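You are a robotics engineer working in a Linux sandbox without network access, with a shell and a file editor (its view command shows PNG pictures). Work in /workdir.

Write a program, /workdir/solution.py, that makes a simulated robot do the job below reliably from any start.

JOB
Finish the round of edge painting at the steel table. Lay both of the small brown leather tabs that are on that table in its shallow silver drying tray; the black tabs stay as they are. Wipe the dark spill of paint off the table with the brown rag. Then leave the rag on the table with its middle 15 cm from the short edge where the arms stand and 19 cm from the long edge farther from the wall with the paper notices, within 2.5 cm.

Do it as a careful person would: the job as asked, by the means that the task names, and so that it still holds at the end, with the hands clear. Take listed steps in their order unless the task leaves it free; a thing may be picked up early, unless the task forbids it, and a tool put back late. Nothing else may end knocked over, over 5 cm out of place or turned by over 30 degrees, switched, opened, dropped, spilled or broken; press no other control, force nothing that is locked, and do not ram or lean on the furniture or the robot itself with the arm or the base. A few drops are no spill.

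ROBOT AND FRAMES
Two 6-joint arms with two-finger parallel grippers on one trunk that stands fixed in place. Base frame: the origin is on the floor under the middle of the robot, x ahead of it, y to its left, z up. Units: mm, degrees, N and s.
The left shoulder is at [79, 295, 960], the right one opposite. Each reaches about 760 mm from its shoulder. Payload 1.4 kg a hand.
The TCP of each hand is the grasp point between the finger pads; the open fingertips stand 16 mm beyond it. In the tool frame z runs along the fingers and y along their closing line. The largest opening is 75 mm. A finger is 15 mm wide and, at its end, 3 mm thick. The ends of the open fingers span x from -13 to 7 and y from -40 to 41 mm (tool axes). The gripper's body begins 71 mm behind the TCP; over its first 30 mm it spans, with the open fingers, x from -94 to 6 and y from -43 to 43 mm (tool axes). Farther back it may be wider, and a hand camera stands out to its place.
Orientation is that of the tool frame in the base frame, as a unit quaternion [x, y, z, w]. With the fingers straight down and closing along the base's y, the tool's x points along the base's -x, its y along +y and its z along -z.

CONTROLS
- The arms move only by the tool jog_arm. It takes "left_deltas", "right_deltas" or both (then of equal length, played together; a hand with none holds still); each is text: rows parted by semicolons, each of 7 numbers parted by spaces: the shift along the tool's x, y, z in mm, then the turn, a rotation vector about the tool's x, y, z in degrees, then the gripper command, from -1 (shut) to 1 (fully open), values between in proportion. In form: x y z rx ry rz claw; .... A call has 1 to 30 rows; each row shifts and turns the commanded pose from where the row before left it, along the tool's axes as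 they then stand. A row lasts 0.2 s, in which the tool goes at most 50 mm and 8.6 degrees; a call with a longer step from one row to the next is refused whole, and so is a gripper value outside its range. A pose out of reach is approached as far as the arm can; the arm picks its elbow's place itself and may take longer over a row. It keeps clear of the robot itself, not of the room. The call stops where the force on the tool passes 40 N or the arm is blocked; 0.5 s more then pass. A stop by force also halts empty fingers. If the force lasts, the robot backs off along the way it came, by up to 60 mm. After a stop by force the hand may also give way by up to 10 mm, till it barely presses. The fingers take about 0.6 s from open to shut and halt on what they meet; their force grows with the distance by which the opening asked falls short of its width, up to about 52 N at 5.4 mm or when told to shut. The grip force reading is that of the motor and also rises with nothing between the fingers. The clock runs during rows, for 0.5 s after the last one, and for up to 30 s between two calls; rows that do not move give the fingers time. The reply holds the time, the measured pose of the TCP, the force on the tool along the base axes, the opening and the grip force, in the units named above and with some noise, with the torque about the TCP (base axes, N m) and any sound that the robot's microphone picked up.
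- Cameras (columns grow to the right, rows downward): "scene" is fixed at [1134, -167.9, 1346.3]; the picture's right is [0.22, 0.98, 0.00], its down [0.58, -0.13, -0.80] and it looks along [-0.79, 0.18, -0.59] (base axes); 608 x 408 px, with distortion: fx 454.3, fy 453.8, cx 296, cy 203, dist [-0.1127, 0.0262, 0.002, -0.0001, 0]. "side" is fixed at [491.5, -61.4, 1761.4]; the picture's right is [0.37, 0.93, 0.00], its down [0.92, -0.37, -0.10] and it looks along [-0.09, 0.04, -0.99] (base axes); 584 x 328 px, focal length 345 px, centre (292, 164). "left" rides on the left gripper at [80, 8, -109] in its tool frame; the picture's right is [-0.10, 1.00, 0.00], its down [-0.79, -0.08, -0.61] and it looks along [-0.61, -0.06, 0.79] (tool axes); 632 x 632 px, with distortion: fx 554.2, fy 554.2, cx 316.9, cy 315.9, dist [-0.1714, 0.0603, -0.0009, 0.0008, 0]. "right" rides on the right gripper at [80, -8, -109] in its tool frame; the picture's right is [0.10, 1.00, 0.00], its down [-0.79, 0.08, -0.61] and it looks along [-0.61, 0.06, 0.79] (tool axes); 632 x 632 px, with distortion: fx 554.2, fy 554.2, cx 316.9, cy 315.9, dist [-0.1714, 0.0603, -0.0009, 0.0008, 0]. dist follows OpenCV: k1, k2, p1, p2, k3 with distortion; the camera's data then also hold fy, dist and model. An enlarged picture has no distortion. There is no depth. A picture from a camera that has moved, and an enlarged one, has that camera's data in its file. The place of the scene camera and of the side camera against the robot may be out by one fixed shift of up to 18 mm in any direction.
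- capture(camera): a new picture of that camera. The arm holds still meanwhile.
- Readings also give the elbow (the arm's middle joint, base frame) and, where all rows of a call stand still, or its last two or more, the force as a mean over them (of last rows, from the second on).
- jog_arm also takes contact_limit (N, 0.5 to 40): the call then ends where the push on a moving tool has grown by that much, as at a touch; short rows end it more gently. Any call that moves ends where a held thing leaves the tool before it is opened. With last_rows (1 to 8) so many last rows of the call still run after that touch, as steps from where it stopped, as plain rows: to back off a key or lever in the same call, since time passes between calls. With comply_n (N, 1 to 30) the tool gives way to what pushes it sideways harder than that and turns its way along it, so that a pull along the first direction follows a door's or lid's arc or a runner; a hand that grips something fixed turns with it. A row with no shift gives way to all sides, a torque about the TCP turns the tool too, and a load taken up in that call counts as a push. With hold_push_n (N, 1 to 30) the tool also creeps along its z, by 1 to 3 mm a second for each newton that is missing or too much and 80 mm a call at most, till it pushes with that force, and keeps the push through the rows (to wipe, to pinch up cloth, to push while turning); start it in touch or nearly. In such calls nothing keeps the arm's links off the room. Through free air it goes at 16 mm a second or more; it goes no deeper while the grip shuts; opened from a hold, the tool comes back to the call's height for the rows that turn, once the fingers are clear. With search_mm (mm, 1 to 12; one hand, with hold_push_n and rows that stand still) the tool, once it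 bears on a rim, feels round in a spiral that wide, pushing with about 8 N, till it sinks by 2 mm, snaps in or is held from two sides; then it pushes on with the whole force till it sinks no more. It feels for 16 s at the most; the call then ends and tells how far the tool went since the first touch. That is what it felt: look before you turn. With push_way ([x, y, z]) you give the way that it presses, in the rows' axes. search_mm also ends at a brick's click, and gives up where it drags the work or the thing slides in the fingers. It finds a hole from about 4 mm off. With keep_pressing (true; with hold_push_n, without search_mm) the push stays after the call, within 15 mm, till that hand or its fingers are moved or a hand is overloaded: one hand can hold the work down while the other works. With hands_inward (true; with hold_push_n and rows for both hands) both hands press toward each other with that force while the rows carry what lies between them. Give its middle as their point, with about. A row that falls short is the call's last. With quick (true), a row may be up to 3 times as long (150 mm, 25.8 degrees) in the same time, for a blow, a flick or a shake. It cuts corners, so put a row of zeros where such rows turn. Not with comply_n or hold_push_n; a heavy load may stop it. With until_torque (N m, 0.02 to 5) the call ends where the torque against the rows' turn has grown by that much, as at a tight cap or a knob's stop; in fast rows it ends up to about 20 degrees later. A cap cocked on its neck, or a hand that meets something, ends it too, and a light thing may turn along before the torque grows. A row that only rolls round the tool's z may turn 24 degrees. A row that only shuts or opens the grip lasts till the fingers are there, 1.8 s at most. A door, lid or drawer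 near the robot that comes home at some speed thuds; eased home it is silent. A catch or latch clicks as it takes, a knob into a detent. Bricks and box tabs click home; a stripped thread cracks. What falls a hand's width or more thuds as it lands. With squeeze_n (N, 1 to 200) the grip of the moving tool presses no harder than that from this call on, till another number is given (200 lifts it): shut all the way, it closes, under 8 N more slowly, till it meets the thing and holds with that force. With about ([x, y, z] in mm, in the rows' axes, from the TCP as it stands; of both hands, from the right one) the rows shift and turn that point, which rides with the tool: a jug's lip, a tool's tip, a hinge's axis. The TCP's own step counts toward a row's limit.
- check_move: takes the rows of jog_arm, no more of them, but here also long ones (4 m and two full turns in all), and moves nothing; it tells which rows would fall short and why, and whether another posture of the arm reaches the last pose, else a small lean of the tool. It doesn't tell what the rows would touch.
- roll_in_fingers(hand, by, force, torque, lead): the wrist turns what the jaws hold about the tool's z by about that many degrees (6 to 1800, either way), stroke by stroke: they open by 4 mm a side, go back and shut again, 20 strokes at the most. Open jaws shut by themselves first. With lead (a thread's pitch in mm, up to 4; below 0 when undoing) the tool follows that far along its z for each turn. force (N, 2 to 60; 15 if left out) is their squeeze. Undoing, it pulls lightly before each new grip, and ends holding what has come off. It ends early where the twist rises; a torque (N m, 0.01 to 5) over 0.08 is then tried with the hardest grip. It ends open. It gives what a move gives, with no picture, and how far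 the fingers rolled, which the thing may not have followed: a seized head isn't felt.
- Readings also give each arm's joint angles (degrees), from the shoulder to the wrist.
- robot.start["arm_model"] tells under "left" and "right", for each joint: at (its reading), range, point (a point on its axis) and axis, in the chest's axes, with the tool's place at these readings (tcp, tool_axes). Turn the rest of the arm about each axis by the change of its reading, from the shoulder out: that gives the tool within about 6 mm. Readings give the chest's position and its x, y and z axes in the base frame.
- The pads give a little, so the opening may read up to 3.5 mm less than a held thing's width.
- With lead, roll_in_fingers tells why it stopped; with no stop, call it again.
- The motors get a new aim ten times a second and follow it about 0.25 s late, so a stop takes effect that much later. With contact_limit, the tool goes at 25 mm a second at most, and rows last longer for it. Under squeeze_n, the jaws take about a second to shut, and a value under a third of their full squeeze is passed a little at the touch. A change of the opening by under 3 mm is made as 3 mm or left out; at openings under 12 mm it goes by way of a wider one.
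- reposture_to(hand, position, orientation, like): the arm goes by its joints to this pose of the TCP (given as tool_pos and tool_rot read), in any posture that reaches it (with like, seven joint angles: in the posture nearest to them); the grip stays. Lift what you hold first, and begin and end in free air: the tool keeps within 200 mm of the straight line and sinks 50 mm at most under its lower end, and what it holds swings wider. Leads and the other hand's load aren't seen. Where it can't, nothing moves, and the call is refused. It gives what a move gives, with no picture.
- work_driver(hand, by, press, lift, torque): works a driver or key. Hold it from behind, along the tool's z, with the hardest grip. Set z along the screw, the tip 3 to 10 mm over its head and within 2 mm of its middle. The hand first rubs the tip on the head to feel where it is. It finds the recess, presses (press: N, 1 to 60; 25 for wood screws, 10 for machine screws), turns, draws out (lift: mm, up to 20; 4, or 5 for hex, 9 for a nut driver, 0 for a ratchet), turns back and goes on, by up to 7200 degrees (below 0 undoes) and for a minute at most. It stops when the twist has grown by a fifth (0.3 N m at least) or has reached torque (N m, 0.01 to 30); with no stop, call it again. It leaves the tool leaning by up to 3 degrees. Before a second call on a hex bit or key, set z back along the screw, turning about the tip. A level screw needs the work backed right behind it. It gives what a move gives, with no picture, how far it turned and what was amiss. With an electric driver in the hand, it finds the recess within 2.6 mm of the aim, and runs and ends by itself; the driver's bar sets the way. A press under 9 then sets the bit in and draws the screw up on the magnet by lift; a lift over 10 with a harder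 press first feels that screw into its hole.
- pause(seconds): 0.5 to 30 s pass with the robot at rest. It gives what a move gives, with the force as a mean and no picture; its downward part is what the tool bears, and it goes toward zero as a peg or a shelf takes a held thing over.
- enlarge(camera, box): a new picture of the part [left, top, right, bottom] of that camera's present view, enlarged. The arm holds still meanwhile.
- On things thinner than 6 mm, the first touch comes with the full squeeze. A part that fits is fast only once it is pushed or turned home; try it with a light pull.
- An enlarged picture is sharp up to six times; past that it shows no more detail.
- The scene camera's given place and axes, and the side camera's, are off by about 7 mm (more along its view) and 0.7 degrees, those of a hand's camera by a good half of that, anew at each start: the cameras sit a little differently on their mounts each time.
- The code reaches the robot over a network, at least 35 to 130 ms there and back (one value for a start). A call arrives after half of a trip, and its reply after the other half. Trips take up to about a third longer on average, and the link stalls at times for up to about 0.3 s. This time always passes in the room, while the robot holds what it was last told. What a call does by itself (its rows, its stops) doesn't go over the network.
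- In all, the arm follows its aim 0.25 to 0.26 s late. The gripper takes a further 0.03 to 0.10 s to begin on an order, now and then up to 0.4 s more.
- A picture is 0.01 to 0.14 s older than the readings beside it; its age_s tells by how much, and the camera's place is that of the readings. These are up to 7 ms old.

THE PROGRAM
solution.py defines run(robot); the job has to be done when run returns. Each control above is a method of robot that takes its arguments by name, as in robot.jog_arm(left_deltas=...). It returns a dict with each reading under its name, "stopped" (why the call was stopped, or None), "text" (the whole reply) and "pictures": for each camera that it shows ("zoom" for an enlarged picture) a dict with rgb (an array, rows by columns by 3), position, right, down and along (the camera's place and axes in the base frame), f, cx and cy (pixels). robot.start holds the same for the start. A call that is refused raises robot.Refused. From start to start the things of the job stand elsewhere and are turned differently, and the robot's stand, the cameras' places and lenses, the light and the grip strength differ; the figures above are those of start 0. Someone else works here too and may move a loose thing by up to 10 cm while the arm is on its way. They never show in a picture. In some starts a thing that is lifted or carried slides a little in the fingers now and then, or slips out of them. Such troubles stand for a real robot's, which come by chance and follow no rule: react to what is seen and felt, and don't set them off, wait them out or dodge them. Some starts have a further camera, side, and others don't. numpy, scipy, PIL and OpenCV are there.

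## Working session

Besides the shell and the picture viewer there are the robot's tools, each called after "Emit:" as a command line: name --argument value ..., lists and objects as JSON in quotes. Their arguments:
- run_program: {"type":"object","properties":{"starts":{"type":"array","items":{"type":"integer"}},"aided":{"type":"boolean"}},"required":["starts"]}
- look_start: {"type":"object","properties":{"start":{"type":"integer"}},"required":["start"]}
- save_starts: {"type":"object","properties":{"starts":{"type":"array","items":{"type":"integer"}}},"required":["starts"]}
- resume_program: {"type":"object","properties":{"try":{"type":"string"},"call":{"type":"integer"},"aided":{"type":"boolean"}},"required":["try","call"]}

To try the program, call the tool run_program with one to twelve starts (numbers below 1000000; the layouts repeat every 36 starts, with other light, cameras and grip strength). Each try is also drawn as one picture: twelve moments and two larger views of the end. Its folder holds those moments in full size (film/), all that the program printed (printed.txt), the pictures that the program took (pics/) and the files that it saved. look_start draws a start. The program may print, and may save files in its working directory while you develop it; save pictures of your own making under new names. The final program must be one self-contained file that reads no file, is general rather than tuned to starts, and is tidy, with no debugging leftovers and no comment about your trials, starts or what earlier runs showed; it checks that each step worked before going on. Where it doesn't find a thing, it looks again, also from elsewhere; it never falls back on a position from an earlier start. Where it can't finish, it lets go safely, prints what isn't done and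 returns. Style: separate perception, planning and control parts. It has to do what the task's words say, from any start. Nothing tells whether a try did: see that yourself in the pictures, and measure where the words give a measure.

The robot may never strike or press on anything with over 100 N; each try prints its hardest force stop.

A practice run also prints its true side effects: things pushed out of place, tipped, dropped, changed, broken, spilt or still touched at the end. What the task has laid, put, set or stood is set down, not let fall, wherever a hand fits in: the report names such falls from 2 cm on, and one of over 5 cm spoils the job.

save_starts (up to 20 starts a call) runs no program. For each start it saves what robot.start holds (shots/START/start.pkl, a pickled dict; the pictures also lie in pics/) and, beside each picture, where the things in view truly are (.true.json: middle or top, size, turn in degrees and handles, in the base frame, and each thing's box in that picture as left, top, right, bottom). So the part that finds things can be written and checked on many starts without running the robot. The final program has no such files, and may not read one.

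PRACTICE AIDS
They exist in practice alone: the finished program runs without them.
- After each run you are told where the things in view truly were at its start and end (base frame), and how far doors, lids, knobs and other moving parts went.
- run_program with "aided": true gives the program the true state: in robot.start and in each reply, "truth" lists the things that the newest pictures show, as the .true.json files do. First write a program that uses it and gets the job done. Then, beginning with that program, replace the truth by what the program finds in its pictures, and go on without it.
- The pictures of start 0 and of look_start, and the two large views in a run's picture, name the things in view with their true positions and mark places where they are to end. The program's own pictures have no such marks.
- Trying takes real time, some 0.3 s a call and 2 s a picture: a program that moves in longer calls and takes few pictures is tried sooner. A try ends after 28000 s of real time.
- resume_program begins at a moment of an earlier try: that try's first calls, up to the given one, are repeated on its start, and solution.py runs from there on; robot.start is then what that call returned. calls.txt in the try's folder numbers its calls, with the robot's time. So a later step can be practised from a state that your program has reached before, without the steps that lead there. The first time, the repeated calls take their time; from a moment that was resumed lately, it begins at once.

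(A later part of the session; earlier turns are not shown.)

```bash
cd /workdir && cat src/a_head.py && sed -n 120,500p src/b_see.py
```

```text
"""Edge-painting round: brown tabs into the tray, spill wiped up, rag left at its place.

Lengths are in mm, angles in degrees, places in the robot's base frame.
"""
from dataclasses import dataclass, replace

import cv2
import numpy as np
from scipy.ndimage import map_coordinates
from scipy.optimize import least_squares
from scipy.spatial import ConvexHull
from scipy.spatial.transform import Rotation

UP = np.array([0.0, 0.0, 1.0])
TABLE_Z = 750.0
TAB_SIZE = np.array([31.0, 16.0, 2.0])
TAB_FACE = (31.1, 14.98, 6.7)           # length, width and corner radius inside the bevel
TRAY_SIZE = np.array([180.0, 130.0, 16.0])
BOX_HEIGHT = 58.0
RAG_HEIGHT = 12.0
RAG_PLACE = {180: 150.0, 90: 190.0}     # bearing of a table edge (the arms', the one away from the wall): distance
WORK_AREA = np.array([520.0, 0.0, TABLE_Z])
WORK_RADIUS = 420.0
CLEAR_Z = TABLE_Z + 100.0               # from here up, a hand passes over all that is on the table

FINGERTIP = np.array([0.0, 0.0, 16.0])  # between the fingertips, in the tool frame
FINGER_OUTLINE = np.array([             # of one fingertip as its hand's camera sees it, from the pad out
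    [-12.1, 0, 8.7], [-6.1, 0, 15.4], [4.9, 0, 14.8], [4.9, 1, 15.0],
    [4.9, 2, 15.8], [4.9, 3.1, 14.7], [4.9, 7.5, -10.3]])
HAND_CAMERA = np.array([80.0, 0.0, -109.0])
FULL_GAP = 75.0
FULL_SQUEEZE = 200.0                    # N; more than the gripper has


class Trouble(Exception):
    """A step did not work out."""


class NotFound(Trouble):
    """A search of the whole work area was in vain."""


class OutOfReach(Trouble):
    """A move ended early, at the end of the arm's reach."""


def turn(axis, degrees):
    return Rotation.from_rotvec(np.radians(degrees) * np.asarray(axis, float))


def heading(degrees):
    return np.array([np.cos(np.radians(degrees)), np.sin(np.radians(degrees)), 0.0])


def bearing(vector):
    return np.degrees(np.arctan2(vector[1], vector[0]))


def apart(a, b):
    """Distance between two places, seen from above."""
    return np.hypot(a[0] - b[0], a[1] - b[1])


    offset = np.zeros(3)
    for steps, step, width in (((24, 24, 5), 0.6, 3.0), ((8, 8, 8), 0.2, 1.5), ((5, 5, 5), 0.05, 1.2)):
        grid = np.stack(np.meshgrid(*[np.arange(-count, count + 1) for count in steps]), -1).reshape(-1, 3)
        offsets = offset + step * grid @ axes
        matches = []
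        for points, out, weight in finger_edges(view, pos - offset, rot, gap):
            line = view.project(points + offset - offsets[:, None])
            outer, inner = (cv2.remap(logs, np.float32(line + way * out), None, cv2.INTER_LINEAR)
                            for way in (width, -width))
            matches.append(np.tanh((outer - inner) / 0.3) @ weight)
        best = np.sum(matches, axis=0).argmax()
        offset = offsets[best]
    return rot.inv().apply(offset) if min(match[best] for match in matches) > 0.7 else None


def brown_patches(view, z=TABLE_Z + TAB_SIZE[2], least_red=0.28):
    """Rough poses of the patches that have the brown tabs' colour and about their size."""
    mask = np.uint8((view.red > 0.8 * least_red) & (view.yellow > 0.25 * least_red))
    for outline in cv2.findContours(mask, cv2.RETR_EXTERNAL, cv2.CHAIN_APPROX_NONE)[0]:
        if len(outline) < 10:
            continue
        moments = cv2.moments(np.float32(view.on_level(outline, z)[:, :2]))
        if not 60 < moments["m00"] < 1200:
            continue
        inside = cv2.drawContours(np.zeros_like(mask), [outline], 0, 1, -1) > 0
        red, yellow = np.median(view.red[inside]), np.median(view.yellow[inside])
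        if red > least_red and 0.35 * red < yellow < 1.05 * red:
            yaw = np.degrees(np.arctan2(2 * moments["mu11"], moments["mu20"] - moments["mu02"])) / 2
            middle = [moments["m10"] / moments["m00"], moments["m01"] / moments["m00"], z]
            yield level_at(middle, yaw)


def standing_tabs(view):
    """The brown tabs that stand on a long edge, told by their lit tan rims.

    Each is given as if it lay flat at half its height, so that a pinch by the sides takes it by its faces.
    """
    z = TABLE_Z + TAB_SIZE[1] / 2
    rim = np.uint8((view.red > 0.155) & (view.yellow > np.maximum(1.05 * view.red, 0.19)))
    width = max(int(view.focal[0] / (view.origin[2] - z)), 1)
    rim = cv2.morphologyEx(rim, cv2.MORPH_OPEN, cv2.getStructuringElement(cv2.MORPH_ELLIPSE, (width, width)))
    for outline in cv2.findContours(rim, cv2.RETR_EXTERNAL, cv2.CHAIN_APPROX_NONE)[0]:
        middle, sides, angle = cv2.minAreaRect(np.float32(view.on_level(outline, z)[:, :2]))
        if 22 < max(sides) < 42 and min(sides) < 7:
            inside = cv2.drawContours(np.zeros_like(rim), [outline], 0, 1, -1) > 0
            if np.percentile(view.grey[inside], 70) > 85:
                yield level_at([*middle, z], angle + 90 * (sides[1] > sides[0]))


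def tab_patches(view):
    """Rough poses of all that may be a brown tab, lying or standing."""
    lying = list(brown_patches(view))
    return lying + [tab for tab in standing_tabs(view) if all(apart(tab.middle, other.middle) > 14 for other in lying)]


def is_brown_at(view, place):
    """Whether a brown tab's face or edge shows at a place."""
    column, row = np.int32(view.project(place))
    return np.percentile((view.red + view.yellow)[row - 8:row + 9, column - 8:column + 9], 85) > 0.2


def off_outline(points, length, width, radius):
    """Signed distance from a rounded rectangle."""
    over = np.abs(points) - [length / 2 - radius, width / 2 - radius]
    return np.linalg.norm(np.maximum(over, 0), axis=-1) + np.minimum(over.max(axis=-1), 0) - radius


def outline_points(length, width, radius, count):
    """Points along a rounded rectangle, with their outward normals."""
    ways = np.array([heading(a)[:2] for a in np.arange(count) * 360 / count]) * [length, width]
    points = ways / 2
    for _ in range(4):
        out = np.sign(points) * np.maximum(np.abs(points) - [length / 2 - radius, width / 2 - radius], 0)
        out /= np.linalg.norm(out, axis=1, keepdims=True)
        points = points - out * off_outline(points, length, width, radius)[:, None]
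    return points, out


def face_border(view, tones, tab, span):
    """Pixels where, going outward near the expected outline, the colour of a tab's top has fallen to half."""
    points, out = outline_points(*TAB_FACE, 120)
    ticks = np.arange(-span - 0.5, span, 0.03)
    probes = view.project(tab.to_base(points[:, None] + ticks[:, None] * out[:, None]))
    across = cv2.remap(tones, np.float32(probes), None, cv2.INTER_LINEAR)
    inside = across[:, :16].mean(axis=1, keepdims=True)
    ended = (across < inside / 2).any(axis=2)
    found = np.flatnonzero(ended.any(axis=1) & (inside[:, 0] > [8, 2]).all(axis=1))
    return probes[found, ended[found].argmax(axis=1)]


def nearest_patch(view, place, reach):
    """The brown patch within reach of a place, else a tab's rim, else a patch that a sheen makes paler; or None."""
    for kind in (brown_patches(view, place[2]), standing_tabs(view), brown_patches(view, place[2], least_red=0.17)):
        patches = [patch for patch in kind if apart(patch.middle, place) < reach]
        if patches:
            return min(patches, key=lambda patch: apart(patch.middle, place))
    return None


def off_face(tab, view, rays):
    """How far outside the outline of a tab's face the rays meet its plane, as the camera sees it."""
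    eye, ways = tab.to_own(view.origin), rays @ tab.axes.as_matrix()
    points = (eye - ways * eye[2] / np.minimum(ways[:, 2:], -0.05))[:, :2]
    off = off_outline(points, *TAB_FACE)
    out = np.c_[[off_outline(points + way, *TAB_FACE) - off for way in np.eye(2) * 0.01]].T / 0.01
    return off * np.sqrt(np.maximum(1 - (out @ eye[:2] / np.linalg.norm(eye)) ** 2, 0.02))


def adjust_tab(tab, view, pixels, slack, same_slope=False):
    """The pose near the given one whose outline best meets the pixels, and how far each of them is off then."""
    rays = view.rays(pixels)

    def pose(v):
        return Flat(tab.middle + v[:3], tab.axes * turn(UP * v[3] if same_slope else v[3:], 1.0))

    fit = least_squares(lambda v: off_face(pose(v), view, rays), np.zeros(4 if same_slope else 6),
                        loss="cauchy", f_scale=slack, max_nfev=40)
    return pose(fit.x), np.abs(fit.fun)


def turned_like(guess, tab):
    """The same tab, with its lengthwise axis pointing the way that of the guess does."""
    flipped = (guess.axes.inv() * tab.axes).as_matrix()[0, 0] < 0
    return Flat(tab.middle, tab.axes * turn(UP, 180 * flipped))


def fit_tab(view, guess, same_slope):
    """The pose of the brown tab at about the guess, from its known outline in an enlarged picture; or None.

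    Where the slope is taken over from the guess, part of the tab may be hidden. Else it may lie at any slope.
    """
    r, g, b = cv2.split(cv2.GaussianBlur(view.rgb, (0, 0), 1.5))
    r, b = r * np.exp(-view.cast[0]), b * np.exp(view.cast[1])
    tones = np.float32(np.dstack([r - b, (r + b) / 2 - g]))     # the second tells the face from its tan bevel
    brown = (view.red > 0.14) & (view.yellow > 0.04)
    core = brown & (np.linalg.norm(np.indices(brown.shape).T - view.project(guess.middle)[::-1], axis=2).T < 60)
    if not core.any():
        return None
    face = np.uint8(brown & (tones > np.median(tones[core], axis=0) / 2).all(axis=2))
    contours = cv2.findContours(cv2.morphologyEx(face, cv2.MORPH_OPEN, np.ones((5, 5), np.uint8)),
                                cv2.RETR_EXTERNAL, cv2.CHAIN_APPROX_NONE)[0]
    contours = [contour[:, 0] for contour in contours if len(contour) > 120]
    if not contours:
        return None
    pixels = min(contours, key=lambda contour: np.linalg.norm(contour.mean(axis=0) - view.project(guess.middle)))
    pixels = pixels[::len(pixels) // 60]
    starts = [guess]
    if not same_slope:
        starts += [Flat(guess.middle, guess.axes * turn(heading(way), 45)) for way in range(0, 360, 90)]
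    fits = []
    for start in starts:
        tab, _ = adjust_tab(start, view, pixels, 1.0, same_slope)
        for span in (2.5, 1.2, 0.7):
            border = face_border(view, tones, tab, span)
            if len(border) < 50:
                break
            tab, off = adjust_tab(tab, view, border, span / 8, same_slope)
        else:
            if np.sum(off < 0.2) > (70 if same_slope else 90) and tab.normal[2] > -0.2:
                fits.append((np.minimum(off, 0.2).mean() - 0.002 * len(off) - 0.01 * tab.normal[2], tab))
    return min(fits, key=lambda fit: fit[0])[1] if fits else None


class Clearance:
    """The distance, round a tab, to the nearest outline of anything else."""
    HALF, STEP = 36.0, 0.25

    def __init__(self, view, tab):
        logs = np.log(cv2.GaussianBlur(view.grey, (0, 0), 1.0) + 10)
        in_sight, logs = view.from_above(tab, self.HALF, self.STEP, logs)
        fine, coarse = (np.hypot(*np.gradient(cv2.GaussianBlur(logs, (0, 0), s / self.STEP), self.STEP))
                        for s in (0.15, 1.0))
        own = off_outline(np.moveaxis(np.indices(logs.shape), 0, 2) * self.STEP - self.HALF, *TAB_FACE) < 2.0
        _, labels = cv2.connectedComponents(np.uint8((fine - coarse > 0.08) & in_sight & ~own))
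        self.edges = (labels > 0) & (np.bincount(labels.ravel())[labels] * self.STEP ** 2 > 3.5)     # no specks
        self.distance = cv2.distanceTransform(np.uint8(~self.edges), cv2.DIST_L2, 5) * self.STEP

    def least(self, points):
        return map_coordinates(self.distance, (points.T + self.HALF) / self.STEP, order=1, mode="nearest").min()


class Box:
    """The paint box, as seen from above."""

    def __init__(self, points):
        hull = ConvexHull(points[:, :2])
        self.sides, self.area = hull.equations, hull.volume
        self.middle = np.r_[points[:, :2].mean(axis=0), TABLE_Z]

    def distance(self, points):
        return (points[..., :2] @ self.sides[:, :2].T + self.sides[:, 2]).max(axis=-1)


def find_box(view):
    """The largest pink patch that may be the paint box, or a good part of it; or None."""
    step = 2.0
    plane = level_at(WORK_AREA + BOX_HEIGHT * UP)
    in_sight, red, yellow = view.from_above(plane, WORK_RADIUS, step, view.red, view.yellow)
    pink = np.uint8(in_sight & (red > 0.4) & (yellow < -0.1))
    pink = cv2.morphologyEx(pink, cv2.MORPH_OPEN, np.ones((2, 2), np.uint8))
    count, labels = cv2.connectedComponents(cv2.dilate(pink, np.ones((9, 9), np.uint8)))
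    patches = [np.argwhere((labels == k) & (pink > 0)) * step - WORK_RADIUS for k in range(1, count)]
    boxes = [Box(plane.to_base(patch)) for patch in patches if len(patch) > 500]
    return max((box for box in boxes if 4000 < box.area < 40000), key=lambda box: box.area, default=None)


def find_tray(view, near, reach, in_part=False):
    """The tray's rim within reach of a place: a bright, even field with straight edges on all sides; or None.

    With in_part, the best match is taken even where much of it is out of sight.
    """
    step = 2.0
    half = reach + np.linalg.norm(TRAY_SIZE[:2]) / 2
    along, across = np.int32(TRAY_SIZE[:2] / 2 / step - 1)
    logs = np.log(cv2.GaussianBlur(view.grey, (0, 0), 0.8) + 20)
    dark = np.log(0.48 * np.percentile(view.grey, 95) + 20)
    best, unseen = (0.25, 0.3) if in_part else (0.65, 0.0)     # the least score, and that of what is out of sight
    tray = None
    for yaw in range(-90, 90, 3):
        plane = level_at([near[0], near[1], TABLE_Z + TRAY_SIZE[2]], yaw)
        in_sight, field = view.from_above(plane, half, step, logs)
        dx, dy = (np.abs(slope) for slope in np.gradient(field))
        seen = np.float32(in_sight)

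        def mean(values, size):
            return (cv2.blur(np.float32(values) * seen, size) + 0.05 * unseen) / (cv2.blur(seen, size) + 0.05)

        ends = mean(cv2.dilate(np.uint8(dx > 0.04 + 3 * dy), np.ones((5, 1), np.uint8)), (2 * across - 12, 1))
        flanks = mean(cv2.dilate(np.uint8(dy > 0.04 + 3 * dx), np.ones((1, 5), np.uint8)), (1, 2 * along - 12))
        sides = np.sort([np.roll(ends, along, 0), np.roll(ends, -along, 0),
                         np.roll(flanks, across, 1), np.roll(flanks, -across, 1)], axis=0)
        clutter = mean((dx + dy > 0.05) | (field < dark), (2 * across - 16, 2 * along - 16))
        score = cv2.GaussianBlur(np.float32(sides.mean(axis=0) + sides[0] / 2 - 2 * clutter), (0, 0), 1.0)
        offsets = np.moveaxis(np.indices(score.shape), 0, 2) * step - half
        score[np.linalg.norm(offsets, axis=2) > reach] = 0
        if score.max() > best:
            best, tray = score.max(), Flat(plane.to_base(offsets.reshape(-1, 2)[score.argmax()]), plane.axes)
    return tray


def lies_in(tray, place):
    return np.all(np.abs(tray.to_own(place)[:2]) < TRAY_SIZE[:2] / 2 - 4)


@dataclass
class Rag:
    middle: np.ndarray
    outline: np.ndarray
    area: float
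    whole: bool         # nothing of it is hidden or cut off

    def depth_at(self, place):
        """How far a place lies inside the outline."""
        return cv2.pointPolygonTest(np.float32(self.outline[:, :2]), (float(place[0]), float(place[1])), True)


def find_rag(view, near, reach):
    """The largest dull brown patch of a rag's size within reach of a place; or None."""
    step, half = 2.0, reach + 130.0
    plane = level_at([near[0], near[1], TABLE_Z + RAG_HEIGHT])
    in_sight, red, yellow, grey = view.from_above(plane, half, step, view.red, view.yellow, view.grey)
    disc = cv2.getStructuringElement(cv2.MORPH_ELLIPSE, (13, 13))
    mask = np.uint8(in_sight & (red > 0.075) & (red < 0.4) & (grey < 190))
    mask = cv2.morphologyEx(cv2.morphologyEx(mask, cv2.MORPH_CLOSE, np.ones((3, 3), np.uint8)), cv2.MORPH_OPEN, disc)
    rags = []
    for outline in cv2.findContours(mask, cv2.RETR_EXTERNAL, cv2.CHAIN_APPROX_NONE)[0]:
        inside = cv2.drawContours(np.zeros_like(mask), [outline], 0, 1, -1)
        area = inside.sum() * step ** 2
        middle = plane.to_base(np.argwhere(inside).mean(axis=0) * step - half)
        dull = np.median(yellow[inside > 0]) < 0.6 * np.median(red[inside > 0]) < 0.17
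        if dull and 4000 < area < 45000 and apart(middle, near) < reach:
            whole = in_sight[cv2.dilate(inside, np.ones((5, 5), np.uint8)) > 0].all()
            rags.append(Rag(middle, plane.to_base(outline[:, 0, ::-1] * step - half), area, whole))
    return max(rags, key=lambda rag: rag.area, default=None)


def find_table_edge(view, rag, way):
    """The distance from the rag's middle to the first long straight edge at about that bearing; or None."""
    step, half = 1.5, 480.0
    plane = level_at([rag.middle[0], rag.middle[1], TABLE_Z], way)
    in_sight, logs = view.from_above(plane, half, step, np.log(cv2.GaussianBlur(view.grey, (0, 0), 0.8) + 20))
    outline = np.int32((plane.to_own(rag.outline)[:, 1::-1] + half) / step)
    bare = cv2.erode(cv2.fillPoly(np.uint8(in_sight), [outline], 0), np.ones((13, 13), np.uint8)) > 0
    across, along = (np.abs(slope) for slope in np.gradient(cv2.GaussianBlur(logs, (0, 0), sigmaX=5.0, sigmaY=0.8)))
    crest = (across >= np.roll(across, 1, 0)) & (across > np.roll(across, -1, 0))
    out, side = (np.argwhere(bare & crest & (across > 0.008 + 5 * along)) * step - half).T
    ahead = (out > 0) & (np.abs(side) < 260)
    out, side = out[ahead], side[ahead]
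    slants = np.radians(np.arange(-7, 7.1, 0.25))
    votes = np.array([np.histogram(out * np.cos(a) + side * np.sin(a), np.arange(0, half, step))[0] for a in slants])
    length = cv2.blur(np.float32(votes), (2, 1)) * 2 * step
    enough = np.flatnonzero(length.max(axis=0) > 150)
    if not len(enough):
        return None
    return (enough[0] + length[:, enough[0]:enough[0] + 6].max(axis=0).argmax()) * step


def rag_to_edges(view, near):
    """The distances from the rag's middle to the table's edges that this picture tells, by the edge's bearing."""
    rag = find_rag(view, near, 180)
    if rag is None or not rag.whole:
        return {}
    distances = {way: find_table_edge(view, rag, way) for way in RAG_PLACE}
    return {way: distance for way, distance in distances.items() if distance is not None}


@dataclass
class Spill:
    middle: np.ndarray
    outline: np.ndarray
    evidence: float


def step_outward(logs, points, ways):
    """The sudden part of the rise in brightness at these points of a map, along these ways."""
    def at(distance):
        return map_coordinates(logs, np.moveaxis(points + distance * ways, -1, 0), order=1, mode="nearest")

    return 1.5 * (at(1.5) - at(-1.5)) - 0.5 * (at(4.5) - at(-4.5))


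def trace_rim(logs, centre):
    """The smooth loop round a centre along which it gets sharply brighter outward, and the share of it that does."""
    ways, radii = np.array([heading(a)[:2] for a in range(0, 360, 4)]), np.arange(12.0, 56.0)
    gain = np.tanh(step_outward(logs, centre + radii[:, None, None] * ways, ways).T / 0.05)
    bend = 0.1 * (radii - radii[:, None]) ** 2
    total, sources = np.zeros(len(radii)), []
    for row in np.tile(gain, (3, 1)):
        sources.append((total - bend).argmax(axis=1))
        total = (total - bend).max(axis=1) + row
    track = [total.argmax()]
    for source in sources[:0:-1]:
        track.append(source[track[-1]])
    track = np.array(track[::-1][len(ways):2 * len(ways)])
    return centre + radii[track, None] * ways, np.mean(gain[np.arange(len(ways)), track] > 0.45)


def find_spill(view, near, reach):
    """A puddle: a dark, sharply rimmed patch on the bare steel, with no hard edges in it or about it; or None."""
    half = reach + 70.0
    plane = level_at([near[0], near[1], TABLE_Z])
    in_sight, logs, red = view.from_above(plane, half, 1.0, np.log(view.grey + 20), view.red)
    fine, coarse = (np.hypot(*np.gradient(cv2.GaussianBlur(logs, (0, 0), s))) for s in (1.0, 3.0))
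    foreign = cv2.morphologyEx(np.uint8(~in_sight | (np.abs(red) > 0.08)), cv2.MORPH_OPEN, np.ones((5, 5), np.uint8))
    edges = np.uint8(fine - coarse > 0.008) & (1 - cv2.dilate(foreign, np.ones((13, 13), np.uint8)))
    edges = cv2.morphologyEx(edges, cv2.MORPH_CLOSE, np.ones((5, 5), np.uint8))
    hard = (fine - coarse > 0.05) | (foreign > 0)
    spills = []
    for contour in cv2.findContours(edges, cv2.RETR_EXTERNAL, cv2.CHAIN_APPROX_NONE)[0]:
        (column, row), sides, _ = cv2.minAreaRect(contour)
        if min(sides) < 22 or max(sides) > 120 or np.hypot(row - half, column - half) > reach:
            continue
        line, rimmed = trace_rim(cv2.GaussianBlur(logs, (0, 0), 0.7), np.array([row, column]))
        inside = cv2.fillPoly(np.zeros_like(edges), [np.int32(line[:, ::-1] + 0.5)], 1)
        from_rim = cv2.distanceTransform(1 - inside, cv2.DIST_L2, 3) + cv2.distanceTransform(inside, cv2.DIST_L2, 3)
        about = (from_rim > 4) & ((inside > 0) | (from_rim < 10))
        if inside.sum() > 900:
            spills.append(Spill(plane.to_base(np.argwhere(inside).mean(axis=0) - half), plane.to_base(line - half),
                                rimmed - 3 * hard[about].mean()))
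    return max(spills, key=lambda spill: spill.evidence, default=None)


def stain_left(view, spill):
    """The step in brightness across the spill's former outline, as a share; None where that is out of sight."""
    half = 90.0
    plane = level_at(spill.middle)
    in_sight, logs, red = view.from_above(plane, half, 1.0, np.log(view.grey + 20), view.red)
    bare = cv2.erode(np.uint8(in_sight & (np.abs(cv2.blur(red, (3, 3))) < 0.08)), np.ones((13, 13), np.uint8))
    line = plane.to_own(spill.outline)[:, :2]
    line = line[map_coordinates(bare, (line + half).T, order=0) > 0]
    if len(line) < 0.7 * len(spill.outline):
        return None
    shifts = np.stack(np.meshgrid(*[np.arange(-8, 9)] * 2), -1).reshape(-1, 1, 2)
    steps = step_outward(cv2.GaussianBlur(logs, (0, 0), 0.7), line + half + shifts,
                         line / np.linalg.norm(line, axis=1, keepdims=True))
    return np.median(steps, axis=1).max()
```

```bash
cd /workdir && cat src/c_plan.py src/d_arm.py
```

```text
# ------------------------------------------------------------------ planning

FINGERS_DOWN = Rotation.from_quat([0, 1, 0, 0])
LEANS = (0, 6, 12, 18, 24, 30, 36)
FINGER_MARGIN = 9.0     # by which the hulls of a finger and of the paint box together are wider than the two


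def hand_rot(yaw, lean=0.0, toward=None):
    """Fingers down and turned by yaw; their tips swung out by lean, toward that bearing or else straight ahead."""
    return turn(heading((yaw if toward is None else toward) + 90), -lean) * turn(UP, yaw) * FINGERS_DOWN


def poses_on(spot, tool_point, yaw, toward=None, leans=LEANS):
    """Poses that put a point of the tool frame on a spot, the most upright first."""
    rots = [hand_rot(yaw, lean, toward) for lean in leans]
    return [(spot - rot.apply(tool_point), rot) for rot in rots]


def in_sight_at(distance):
    """The point of the tool frame that the hand's camera sees at that distance, well clear of the fingers."""
    return HAND_CAMERA + distance * np.array([-0.36, 0.0, 0.93])


def search_spots(near, shoulder):
    """Spots for a hand to look at: the likeliest, then all of its side of the work area, outward from there."""
    grid = [WORK_AREA + [x, y, 0] for x in (-140, 0, 140) for y in range(-420, 421, 140)]
    grid = [spot for spot in grid if apart(spot, shoulder) < 720]
    return [np.array([near[0], near[1], TABLE_Z])] + sorted(grid, key=lambda spot: apart(spot, near))


def pinch_axes(tab, yaw):
    """Axes for a hand that is turned by yaw against a tab: y along the closing line, z as upright as that allows."""
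    y = tab.axes.apply(heading(yaw + 90))
    x = heading(bearing(y) - 90)
    return Rotation.from_matrix(np.array([x, y, np.cross(x, y)]).T)


def box_room(box, pose, gap, sight=False):
    """How far the paint box is from the hand at a pose, and, with sight, from its camera's view of the fingertips."""
    pos, rot = pose
    bodies = hand_bodies(gap) + [HAND_CAMERA + [[x, y, z] for x in (-20, 20) for y in (-30, 30) for z in (-20, 20)]]
    if sight:
        bodies.append(np.array([HAND_CAMERA, FINGERTIP + [10, -8, 0], FINGERTIP + [10, 8, 0]]))
    shares = np.linspace(0, 1, 9)[:, None, None, None]
    chords = [(shares * body + (1 - shares) * body[:, None]).reshape(-1, 3) for body in bodies]
    points = pos + rot.apply(np.vstack(chords))
    low = points[points[:, 2] < TABLE_Z + BOX_HEIGHT + 8]
    return box.distance(low).min() if box is not None and len(low) else np.inf


@dataclass
class Pinch:
    """A way to take a tab at its middle."""
    yaw: float          # of the hand against the tab
    spot: np.ndarray    # of the middle between the fingertips, in the tab's axes
    gap: float
    width: float        # of the tab between the fingers
    merit: float
    lean: float = 0.0

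    def way_down(self, tab):
        return pinch_axes(tab, self.yaw).apply(-UP)

    def slant(self, tab):
        """The angle between the ends of the fingers and the tab's face."""
        x, _, z = pinch_axes(tab, self.yaw).inv().apply(tab.normal)
        return self.lean + np.degrees(np.arctan2(x, z))

    def pose(self, tab, height):
        """The tool's pose with the fingertips this high over the tab's face. Aslant, their lower corners take it."""
        rot = pinch_axes(tab, self.yaw) * hand_rot(0, self.lean)
        corner = FINGERTIP + [np.clip(self.slant(tab) / 4, -8, 3), 0, 0]
        return tab.to_base(self.spot) - height * self.way_down(tab) - rot.apply(corner), rot

    def is_over(self, tab, pos):
        along, across, _ = pinch_axes(tab, self.yaw).inv().apply(pos - self.pose(tab, 0)[0])
        return abs(along) < 1.8 and abs(across) < 1.1


def finger_room(clearance, start, out, along):
    """The best distance of one open finger from the tab's side, and the margin that it has there."""
    best = (-np.inf, 0.0)
    for distance in np.arange(2.0, 4.1, 0.5):
        swept = np.array([start + out * d + along * s
                          for d in np.arange(1.0, distance + 3.6, 0.5) for s in np.linspace(-5.5, 5.5, 12)])
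        best = max(best, (min(distance, 3.0, clearance.least(swept)) - 0.05 * abs(distance - 3.0), distance))
    return best


def plan_pinch(tab, yaw, clearance):
    """The upright pinch with the most room for the fingers, with the hand turned by yaw against the tab."""
    by_sides = yaw % 180 == 0
    width = TAB_SIZE[1] if by_sides else TAB_SIZE[0]
    along, out = heading(yaw)[:2], heading(yaw + 90)[:2]
    (room_a, a), (room_b, b) = (finger_room(clearance, way * width / 2, way, along) for way in (out, -out))
    room = min(room_a, room_b)
    merit = room - 5 * max(1.2 - room, 0) - (0 if by_sides else 1.5)
    return Pinch(yaw, out * (a - b) / 2, width + a + b, width, merit)


def plan_pinches(tab, clearance, box, arm_bearing, failed):
    """Ways to take the tab that keep off the paint box, the best first; those like the failed ones come later."""
    pinches = []
    for yaw in (0, 90, 180, 270):
        closing = tab.axes.apply(heading(yaw + 90))
        twist = abs((bearing(closing) - 90 - arm_bearing + 180) % 360 - 180)
        roll = np.degrees(np.arcsin(abs(closing[2])))
        if twist > 116 or roll > 35:
            continue
        upright = plan_pinch(tab, yaw, clearance)
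        for lean in range(-18, 31, 6):
            pinch = replace(upright, lean=lean)
            pos, rot = pinch.pose(tab, -3)
            room = box_room(box, (pos, rot), pinch.gap - 2 * FINGER_MARGIN, sight=True)
            likeness = sum(max(1 - (rot.inv() * other).magnitude(), 0) for other in failed)
            pinch.merit -= 0.001 * (3 * twist + 4 * roll ** 2 + lean ** 2 + 2 * min(abs(pinch.slant(tab)), 30) ** 2)
            pinch.merit -= 0.3 * max(8 - room, 0) + 2.5 * likeness
            if room > 0:
                pinches.append(pinch)
    return sorted(pinches, key=lambda pinch: -pinch.merit)


def stroke_over(tab):
    """A line for the shut fingertips that pushes the top of a steeply standing tab the way it leans."""
    top = max(tab.to_base(outline_points(*TAB_FACE, 60)[0]), key=lambda point: point[2])
    way = -heading(bearing(tab.normal))
    return top - 4 * UP - 14 * way, top - 4 * UP + 12 * way


def free_spots_in(tray, laid, shoulder):
    """Spots on the tray's floor, away from the tabs that lie there: one on its middle line, then a nearer one."""
    def best(offsets):
        spots = [tray.to_base([x, y, 2 - TRAY_SIZE[2]]) for x, y in offsets]
        return max(spots, key=lambda spot: min([60] + [apart(spot, tray.to_base(tab)) for tab in laid])
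                   - 0.2 * apart(spot, shoulder))

    return [best((x, 0) for x in range(-35, 36, 10)), best((x, y) for x in (-50, -10) for y in (-25, 25))]


def carry_path(start, end, box, haste):
    """Poses from one to the other at the same height: straight, but round the paint box. With haste, turning early."""
    (pos, rot), (end_pos, end_rot) = start, end
    swing = (rot.inv() * end_rot).as_rotvec(degrees=True)
    tip, end_tip = pos + rot.apply(FINGERTIP), end_pos + end_rot.apply(FINGERTIP)
    count = int(apart(tip, end_tip) / 30) + 1
    path = []
    for share in np.arange(1, count) / count:
        place = (1 - share) * tip * [1, 1, 0] + share * end_tip * [1, 1, 0] + end_tip * UP
        while box is not None and box.distance(place) < 55:
            place += 2 * heading(bearing(place - box.middle))
        turned = rot * turn(swing, min(haste * share, 1))
        path.append((place - turned.apply(FINGERTIP), turned))
    return path + [end]


def wipe_strokes(spill):
    """Places for the rag's middle: to and fro over the spill, in lanes side by side, to end beyond it."""
    lanes = (0, 0, -14, -14, 14, 14) * 2
    return [spill.middle + [lane, 60 * (-1) ** k, 0] for k, lane in enumerate(lanes)] + [spill.middle + [0, 115, 0]]


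def shift_to_place(measures):
    """The shift that brings the rag to its place; None unless most measures of each edge, two at least, agree."""
    shift = np.zeros(3)
    for way, wanted in RAG_PLACE.items():
        distances = [measure[way] for measure in measures if way in measure]
        agreeing = max(([d for d in distances if 0 <= d - least < 20] for least in distances), key=len, default=[])
        if len(agreeing) < 2 or len(agreeing) <= len(distances) / 2:
            return None
        shift += heading(way) * (np.mean(agreeing) - wanted)
    return shift


# ------------------------------------------------------------------- control

class Camera:
    """A fixed camera. Its offset is a correction of its given place."""

    def __init__(self, robot, name):
        self.robot, self.name = robot, name
        self.offset = np.zeros(3)

    def _view(self, picture, cast=None):
        return View(picture, self.offset, cast)

    def look(self):
        return self._view(self.robot.capture(camera=self.name)["pictures"][self.name])

    def look_closer(self, view, point, radius):
        reply = self.robot.enlarge(camera=self.name, box=view.box_round(point, radius))
        return self._view(reply["pictures"]["zoom"], view.cast)


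class HandCamera(Camera):
    """A camera that rides on a hand. Its offset is in the tool's axes."""

    def __init__(self, arm):
        super().__init__(arm.robot, arm.side)
        self.arm = arm
        self.calibrated = False

    def _view(self, picture, cast=None):
        arm = self.arm
        righted = {axis: arm.hidden_tilt.apply(picture[axis]) for axis in ("right", "down", "along")}
        righted["position"] = arm.pos + arm.hidden_tilt.apply(picture["position"] - arm.pos)
        bodies = [arm.pos + arm.rot.apply(body) for body in hand_bodies(arm.gap)]
        return View({**picture, **righted}, arm.rot.apply(self.offset), cast, bodies)

    def look(self):
        """A view from the hand at rest. On its soft joints, it may go on swaying for a while after a move."""
        view = super().look()
        for _ in range(8):
            self.arm.wait(0.5)
            before, view = view, super().look()
            if drift_between(before, view) < 1.5:
                break
        return view

    def calibrate(self):
        """Find the offset from the fingertips, where they stand out from what is behind them."""
        if not self.calibrated:
            offset = measure_camera_offset(self.look(), self.arm.pos, self.arm.rot, self.arm.gap)
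            if offset is not None:
                self.offset, self.calibrated = offset, True


class Arm:
    """One arm with its hand and camera. Keeps track of the commanded pose (the aim) beside the measured one."""

    def __init__(self, robot, side):
        self.robot, self.side = robot, side
        self.shoulder = np.array(robot.start["arm_model"][side]["point"][0]) + robot.start["chest position"]
        self.hidden_tilt = Rotation.identity()      # turns the hand as it is read into the hand as it is
        self.levelled = False
        self._read(robot.start)
        self.aim_pos, self.aim_rot, self.aim_gap = self.pos, self.rot, FULL_GAP
        self.pushing = False
        self.camera = HandCamera(self)

    def _read(self, reply):
        self.pos = np.array(reply[f"{self.side}_tool_pos"], float)
        self.rot = self.hidden_tilt * Rotation.from_quat(reply[f"{self.side}_tool_rot"])
        self.gap = reply[f"{self.side}_finger_gap"]
        self.joints = list(reply[f"{self.side}_joint angles"])

    @property
    def tip(self):
        return self.pos + self.rot.apply(FINGERTIP)

    @property
    def holding(self):
        return self.aim_gap == 0 and self.gap > 0.2

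    def bearing_to(self, place):
        return bearing(place - self.shoulder)

    def level_by(self, normal):
        """Learn the hand's hidden tilt from the normal that its camera tells for a level thing."""
        self.hidden_tilt, self.levelled = Rotation.align_vectors([UP], [normal])[0], True
        self.rot, self.aim_rot = self.hidden_tilt * self.rot, self.hidden_tilt * self.aim_rot

    def _rows(self, poses, step, swing_step=8.0):
        """Rows that lead the aim straight through the poses."""
        rows, (pos, rot) = [], (self.aim_pos, self.aim_rot)
        for next_pos, next_rot in poses:
            shift, swing = next_pos - pos, (rot.inv() * next_rot).as_rotvec(degrees=True)
            count = int(max(np.linalg.norm(shift) / step, np.linalg.norm(swing) / swing_step)) + 1
            as_read = [self.hidden_tilt.inv() * rot * turn(swing, k / count) for k in range(count)]
            rows += [[*axes.inv().apply(shift / count), *(swing / count)] for axes in as_read]
            pos, rot = next_pos, next_rot
        return rows

    def _deltas(self, rows):
        claw = 2 * self.aim_gap / FULL_GAP - 1
        return {f"{self.side}_deltas": "; ".join(" ".join(f"{v:.3f}" for v in (*row, claw)) for row in rows)}

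    def _jog(self, rows, **options):
        for first in range(0, len(rows), 30):
            reply = self.robot.jog_arm(**self._deltas(rows[first:first + 30]), **options)
            self._read(reply)
            if reply["stopped"] or "out of reach" in reply["text"]:
                self.aim_pos, self.aim_rot = self.pos, self.rot
                if reply["stopped"]:
                    raise Trouble(f"the {self.side} arm was {reply['stopped']}")
                raise OutOfReach(f"the {self.side} arm came to the end of its reach")

    def wait(self, seconds):
        self._read(self.robot.pause(seconds=seconds))

    def can_follow(self, *poses):
        """Whether the arm reaches the poses, with some reach to spare."""
        rows = self._rows([(pos + 12 * heading(self.bearing_to(pos)), rot) for pos, rot in poses], 120, 30)
        return len(rows) <= 30 and "every row is in reach" in self.robot.check_move(**self._deltas(rows))["text"]

    def follow(self, *poses, step=35.0, gap=None, **options):
        """Move through the poses in straight lines."""
        if gap is not None:
            self.aim_gap = gap
        self._jog(self._rows(poses, step) + [[0] * 6], **options)
        self.aim_pos, self.aim_rot = poses[-1]

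    def carry(self, *poses, **options):
        """Move a held thing through the poses; tell whether that went without a stop."""
        try:
            self.follow(*poses, **options)
        except Trouble:
            self.hold()
            return False
        return True

    def lift(self, way, by):
        """Lift a held thing along a line. The aim first catches up with the hand, which would else swerve."""
        start = self.pos + 3 * heading(self.bearing_to(self.pos)) + 6 * way     # a lead for the joints' friction
        self.carry((start, self.aim_rot), (start + by * way, self.aim_rot), step=6.0)

    def shift(self, by, step=35.0, **options):
        self.follow((self.aim_pos + by, self.aim_rot), step=step, **options)

    def set_gap(self, gap, **options):
        self.aim_gap = gap
        self._jog([[0] * 6] * 6, **options)
        if gap:
            self.aim_gap = min(self.gap, FULL_GAP)

    def grip(self, force):
        """Shut the fingers with that force, and again where that was cut short because a thing shifted in them."""
        try:
            self.set_gap(0, squeeze_n=force)
        except Trouble:
            self.set_gap(0, squeeze_n=force)

    def hold(self):
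        """Grip firmly, but a thin thing just so that it still shows in the gap; tell whether a thing is held."""
        if self.gap > 5:
            self.grip(FULL_SQUEEZE)
        if self.gap <= 5:
            self.grip(8)
        return self.holding

    def rise(self, draw_in=0.0):
        """Go up clear of the things on the table, drawing in a little, as the reach shrinks with height."""
        inward = -heading(self.bearing_to(self.pos))
        try:
            if self.aim_pos[2] < TABLE_Z + 50:
                self.shift((UP + draw_in * inward) * (TABLE_Z + 55 - self.aim_pos[2]), step=12.0)
            if self.aim_pos[2] < CLEAR_Z:
                self.shift((UP + (draw_in + 0.25) * inward) * (CLEAR_Z + 5 - self.aim_pos[2]))
        except OutOfReach:
            if draw_in:
                raise
            self.rise(draw_in=0.5)

    def travel(self, choices, gap=FULL_GAP):
        """Go, over the things on the table, to the first of these poses that is in reach; tell whether one was."""
        self.rise()
        for pos, rot in choices:
            route = [(pos + UP * max(CLEAR_Z - pos[2], 0), rot), (pos, rot)]
            if self.can_follow(*route):
                self.follow(*route, gap=gap)
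                return True
        return False

    def point_camera(self, spot, distance, yaw=None, gap=FULL_GAP):
        """Bring the hand's camera to that distance from a spot; tell whether it got there."""
        toward = self.bearing_to(spot)
        return self.travel(poses_on(spot, in_sight_at(distance), toward if yaw is None else yaw, toward), gap)

    def park(self):
        """Let go, and go up and aside, out of the other arm's and the cameras' way."""
        self.let_go()
        place = self.shoulder + [190, 120 * np.sign(self.shoulder[1]), 50]
        self.follow((place, hand_rot(0)), gap=FULL_GAP)

    def sink_to(self, pos, way=-UP, step=3.0, press=8.0, within=np.inf):
        """Go down a line to a place in small steps, each of which steers back onto the line.

        Tells whether something held the hand up, so that it fell behind its aim by a further `press`.
        """
        free = (self.aim_pos - self.pos) @ way
        for _ in range(int((pos - self.pos) @ way / step) + 14):
            ahead = (pos - self.pos) @ way
            aside = pos - self.pos - ahead * way
            if ahead < 0.5 and np.linalg.norm(aside) < within:
                break
            self.shift(0.8 * aside + way * np.clip(ahead + 0.5, 0.3, step), step=3.5)
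            if (self.aim_pos - self.pos) @ way > free + press:
                return True
        return False

    def touch_down(self):
        if not self.sink_to(self.pos + UP * (TABLE_Z - 12 - self.tip[2]), step=5.0):
            raise Trouble(f"the {self.side} hand felt nothing under it")

    def push_down(self, force):
        """Begin to bear on what the fingers touch; the robot then sets the height of the aim by itself."""
        self.pushing = True
        self.set_gap(self.aim_gap, hold_push_n=force)

    def let_go(self):
        """Open the hand, setting down first what it holds, and rise."""
        if self.pushing:
            self.shift(8 * UP, step=2.0)
            self.set_gap(60)
            self.shift(70 * UP, step=12.0)
            self.aim_pos, self.pushing = self.pos, False
            as_read = (self.hidden_tilt.inv() * self.aim_rot).as_quat()
            self._read(self.robot.reposture_to(hand=self.side, position=self.pos.tolist(),
                                               orientation=as_read.tolist(), like=self.joints))
        elif self.aim_gap == 0:
            self.set_down()
        self.rise()

    def set_down(self):
        """Lower what the fingers hold and open them. Fingers that seem empty open where they are, before any rise."""
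        for attempt in range(3):
            try:
                if self.hold() if attempt else self.holding:
                    self.lower_held()
                break
            except Trouble:
                continue
        on_edge = self.holding and self.gap <= 5
        beside = self.pos + UP * max(TABLE_Z + 9 - self.tip[2], 0)
        self.set_gap(max(self.gap, 15) + 10 if self.holding else 12)
        if on_edge:     # stroke it over with one finger, so that it lies flat
            way = heading(bearing(self.aim_rot.apply([0, 1, 0])))
            self.follow((beside, self.aim_rot), step=6.0)
            self.sink_to(beside + 24 * way, way, step=4.0, press=12.0)

    def lower_held(self):
        """Go down till the held thing touches, easing the grip just before, and then bear on it no longer."""
        self.shift(-UP * (self.aim_pos[2] - self.pos[2] + 12), step=4.0)
        touching = self.sink_to(self.pos + UP * (TABLE_Z + 15 - self.tip[2]), step=4.0)
        self.grip(2)
        if not touching:
            self.sink_to(self.pos + UP * (TABLE_Z - 6 - self.tip[2]), step=2.5, press=6.0)
        clear = self.pos + 2.5 * UP     # fingers that open while they press drag along what is under them
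        self.shift(UP * (self.pos[2] - self.aim_pos[2]), step=4.0)
        self.sink_to(clear, UP, step=2.0, press=np.inf)
```

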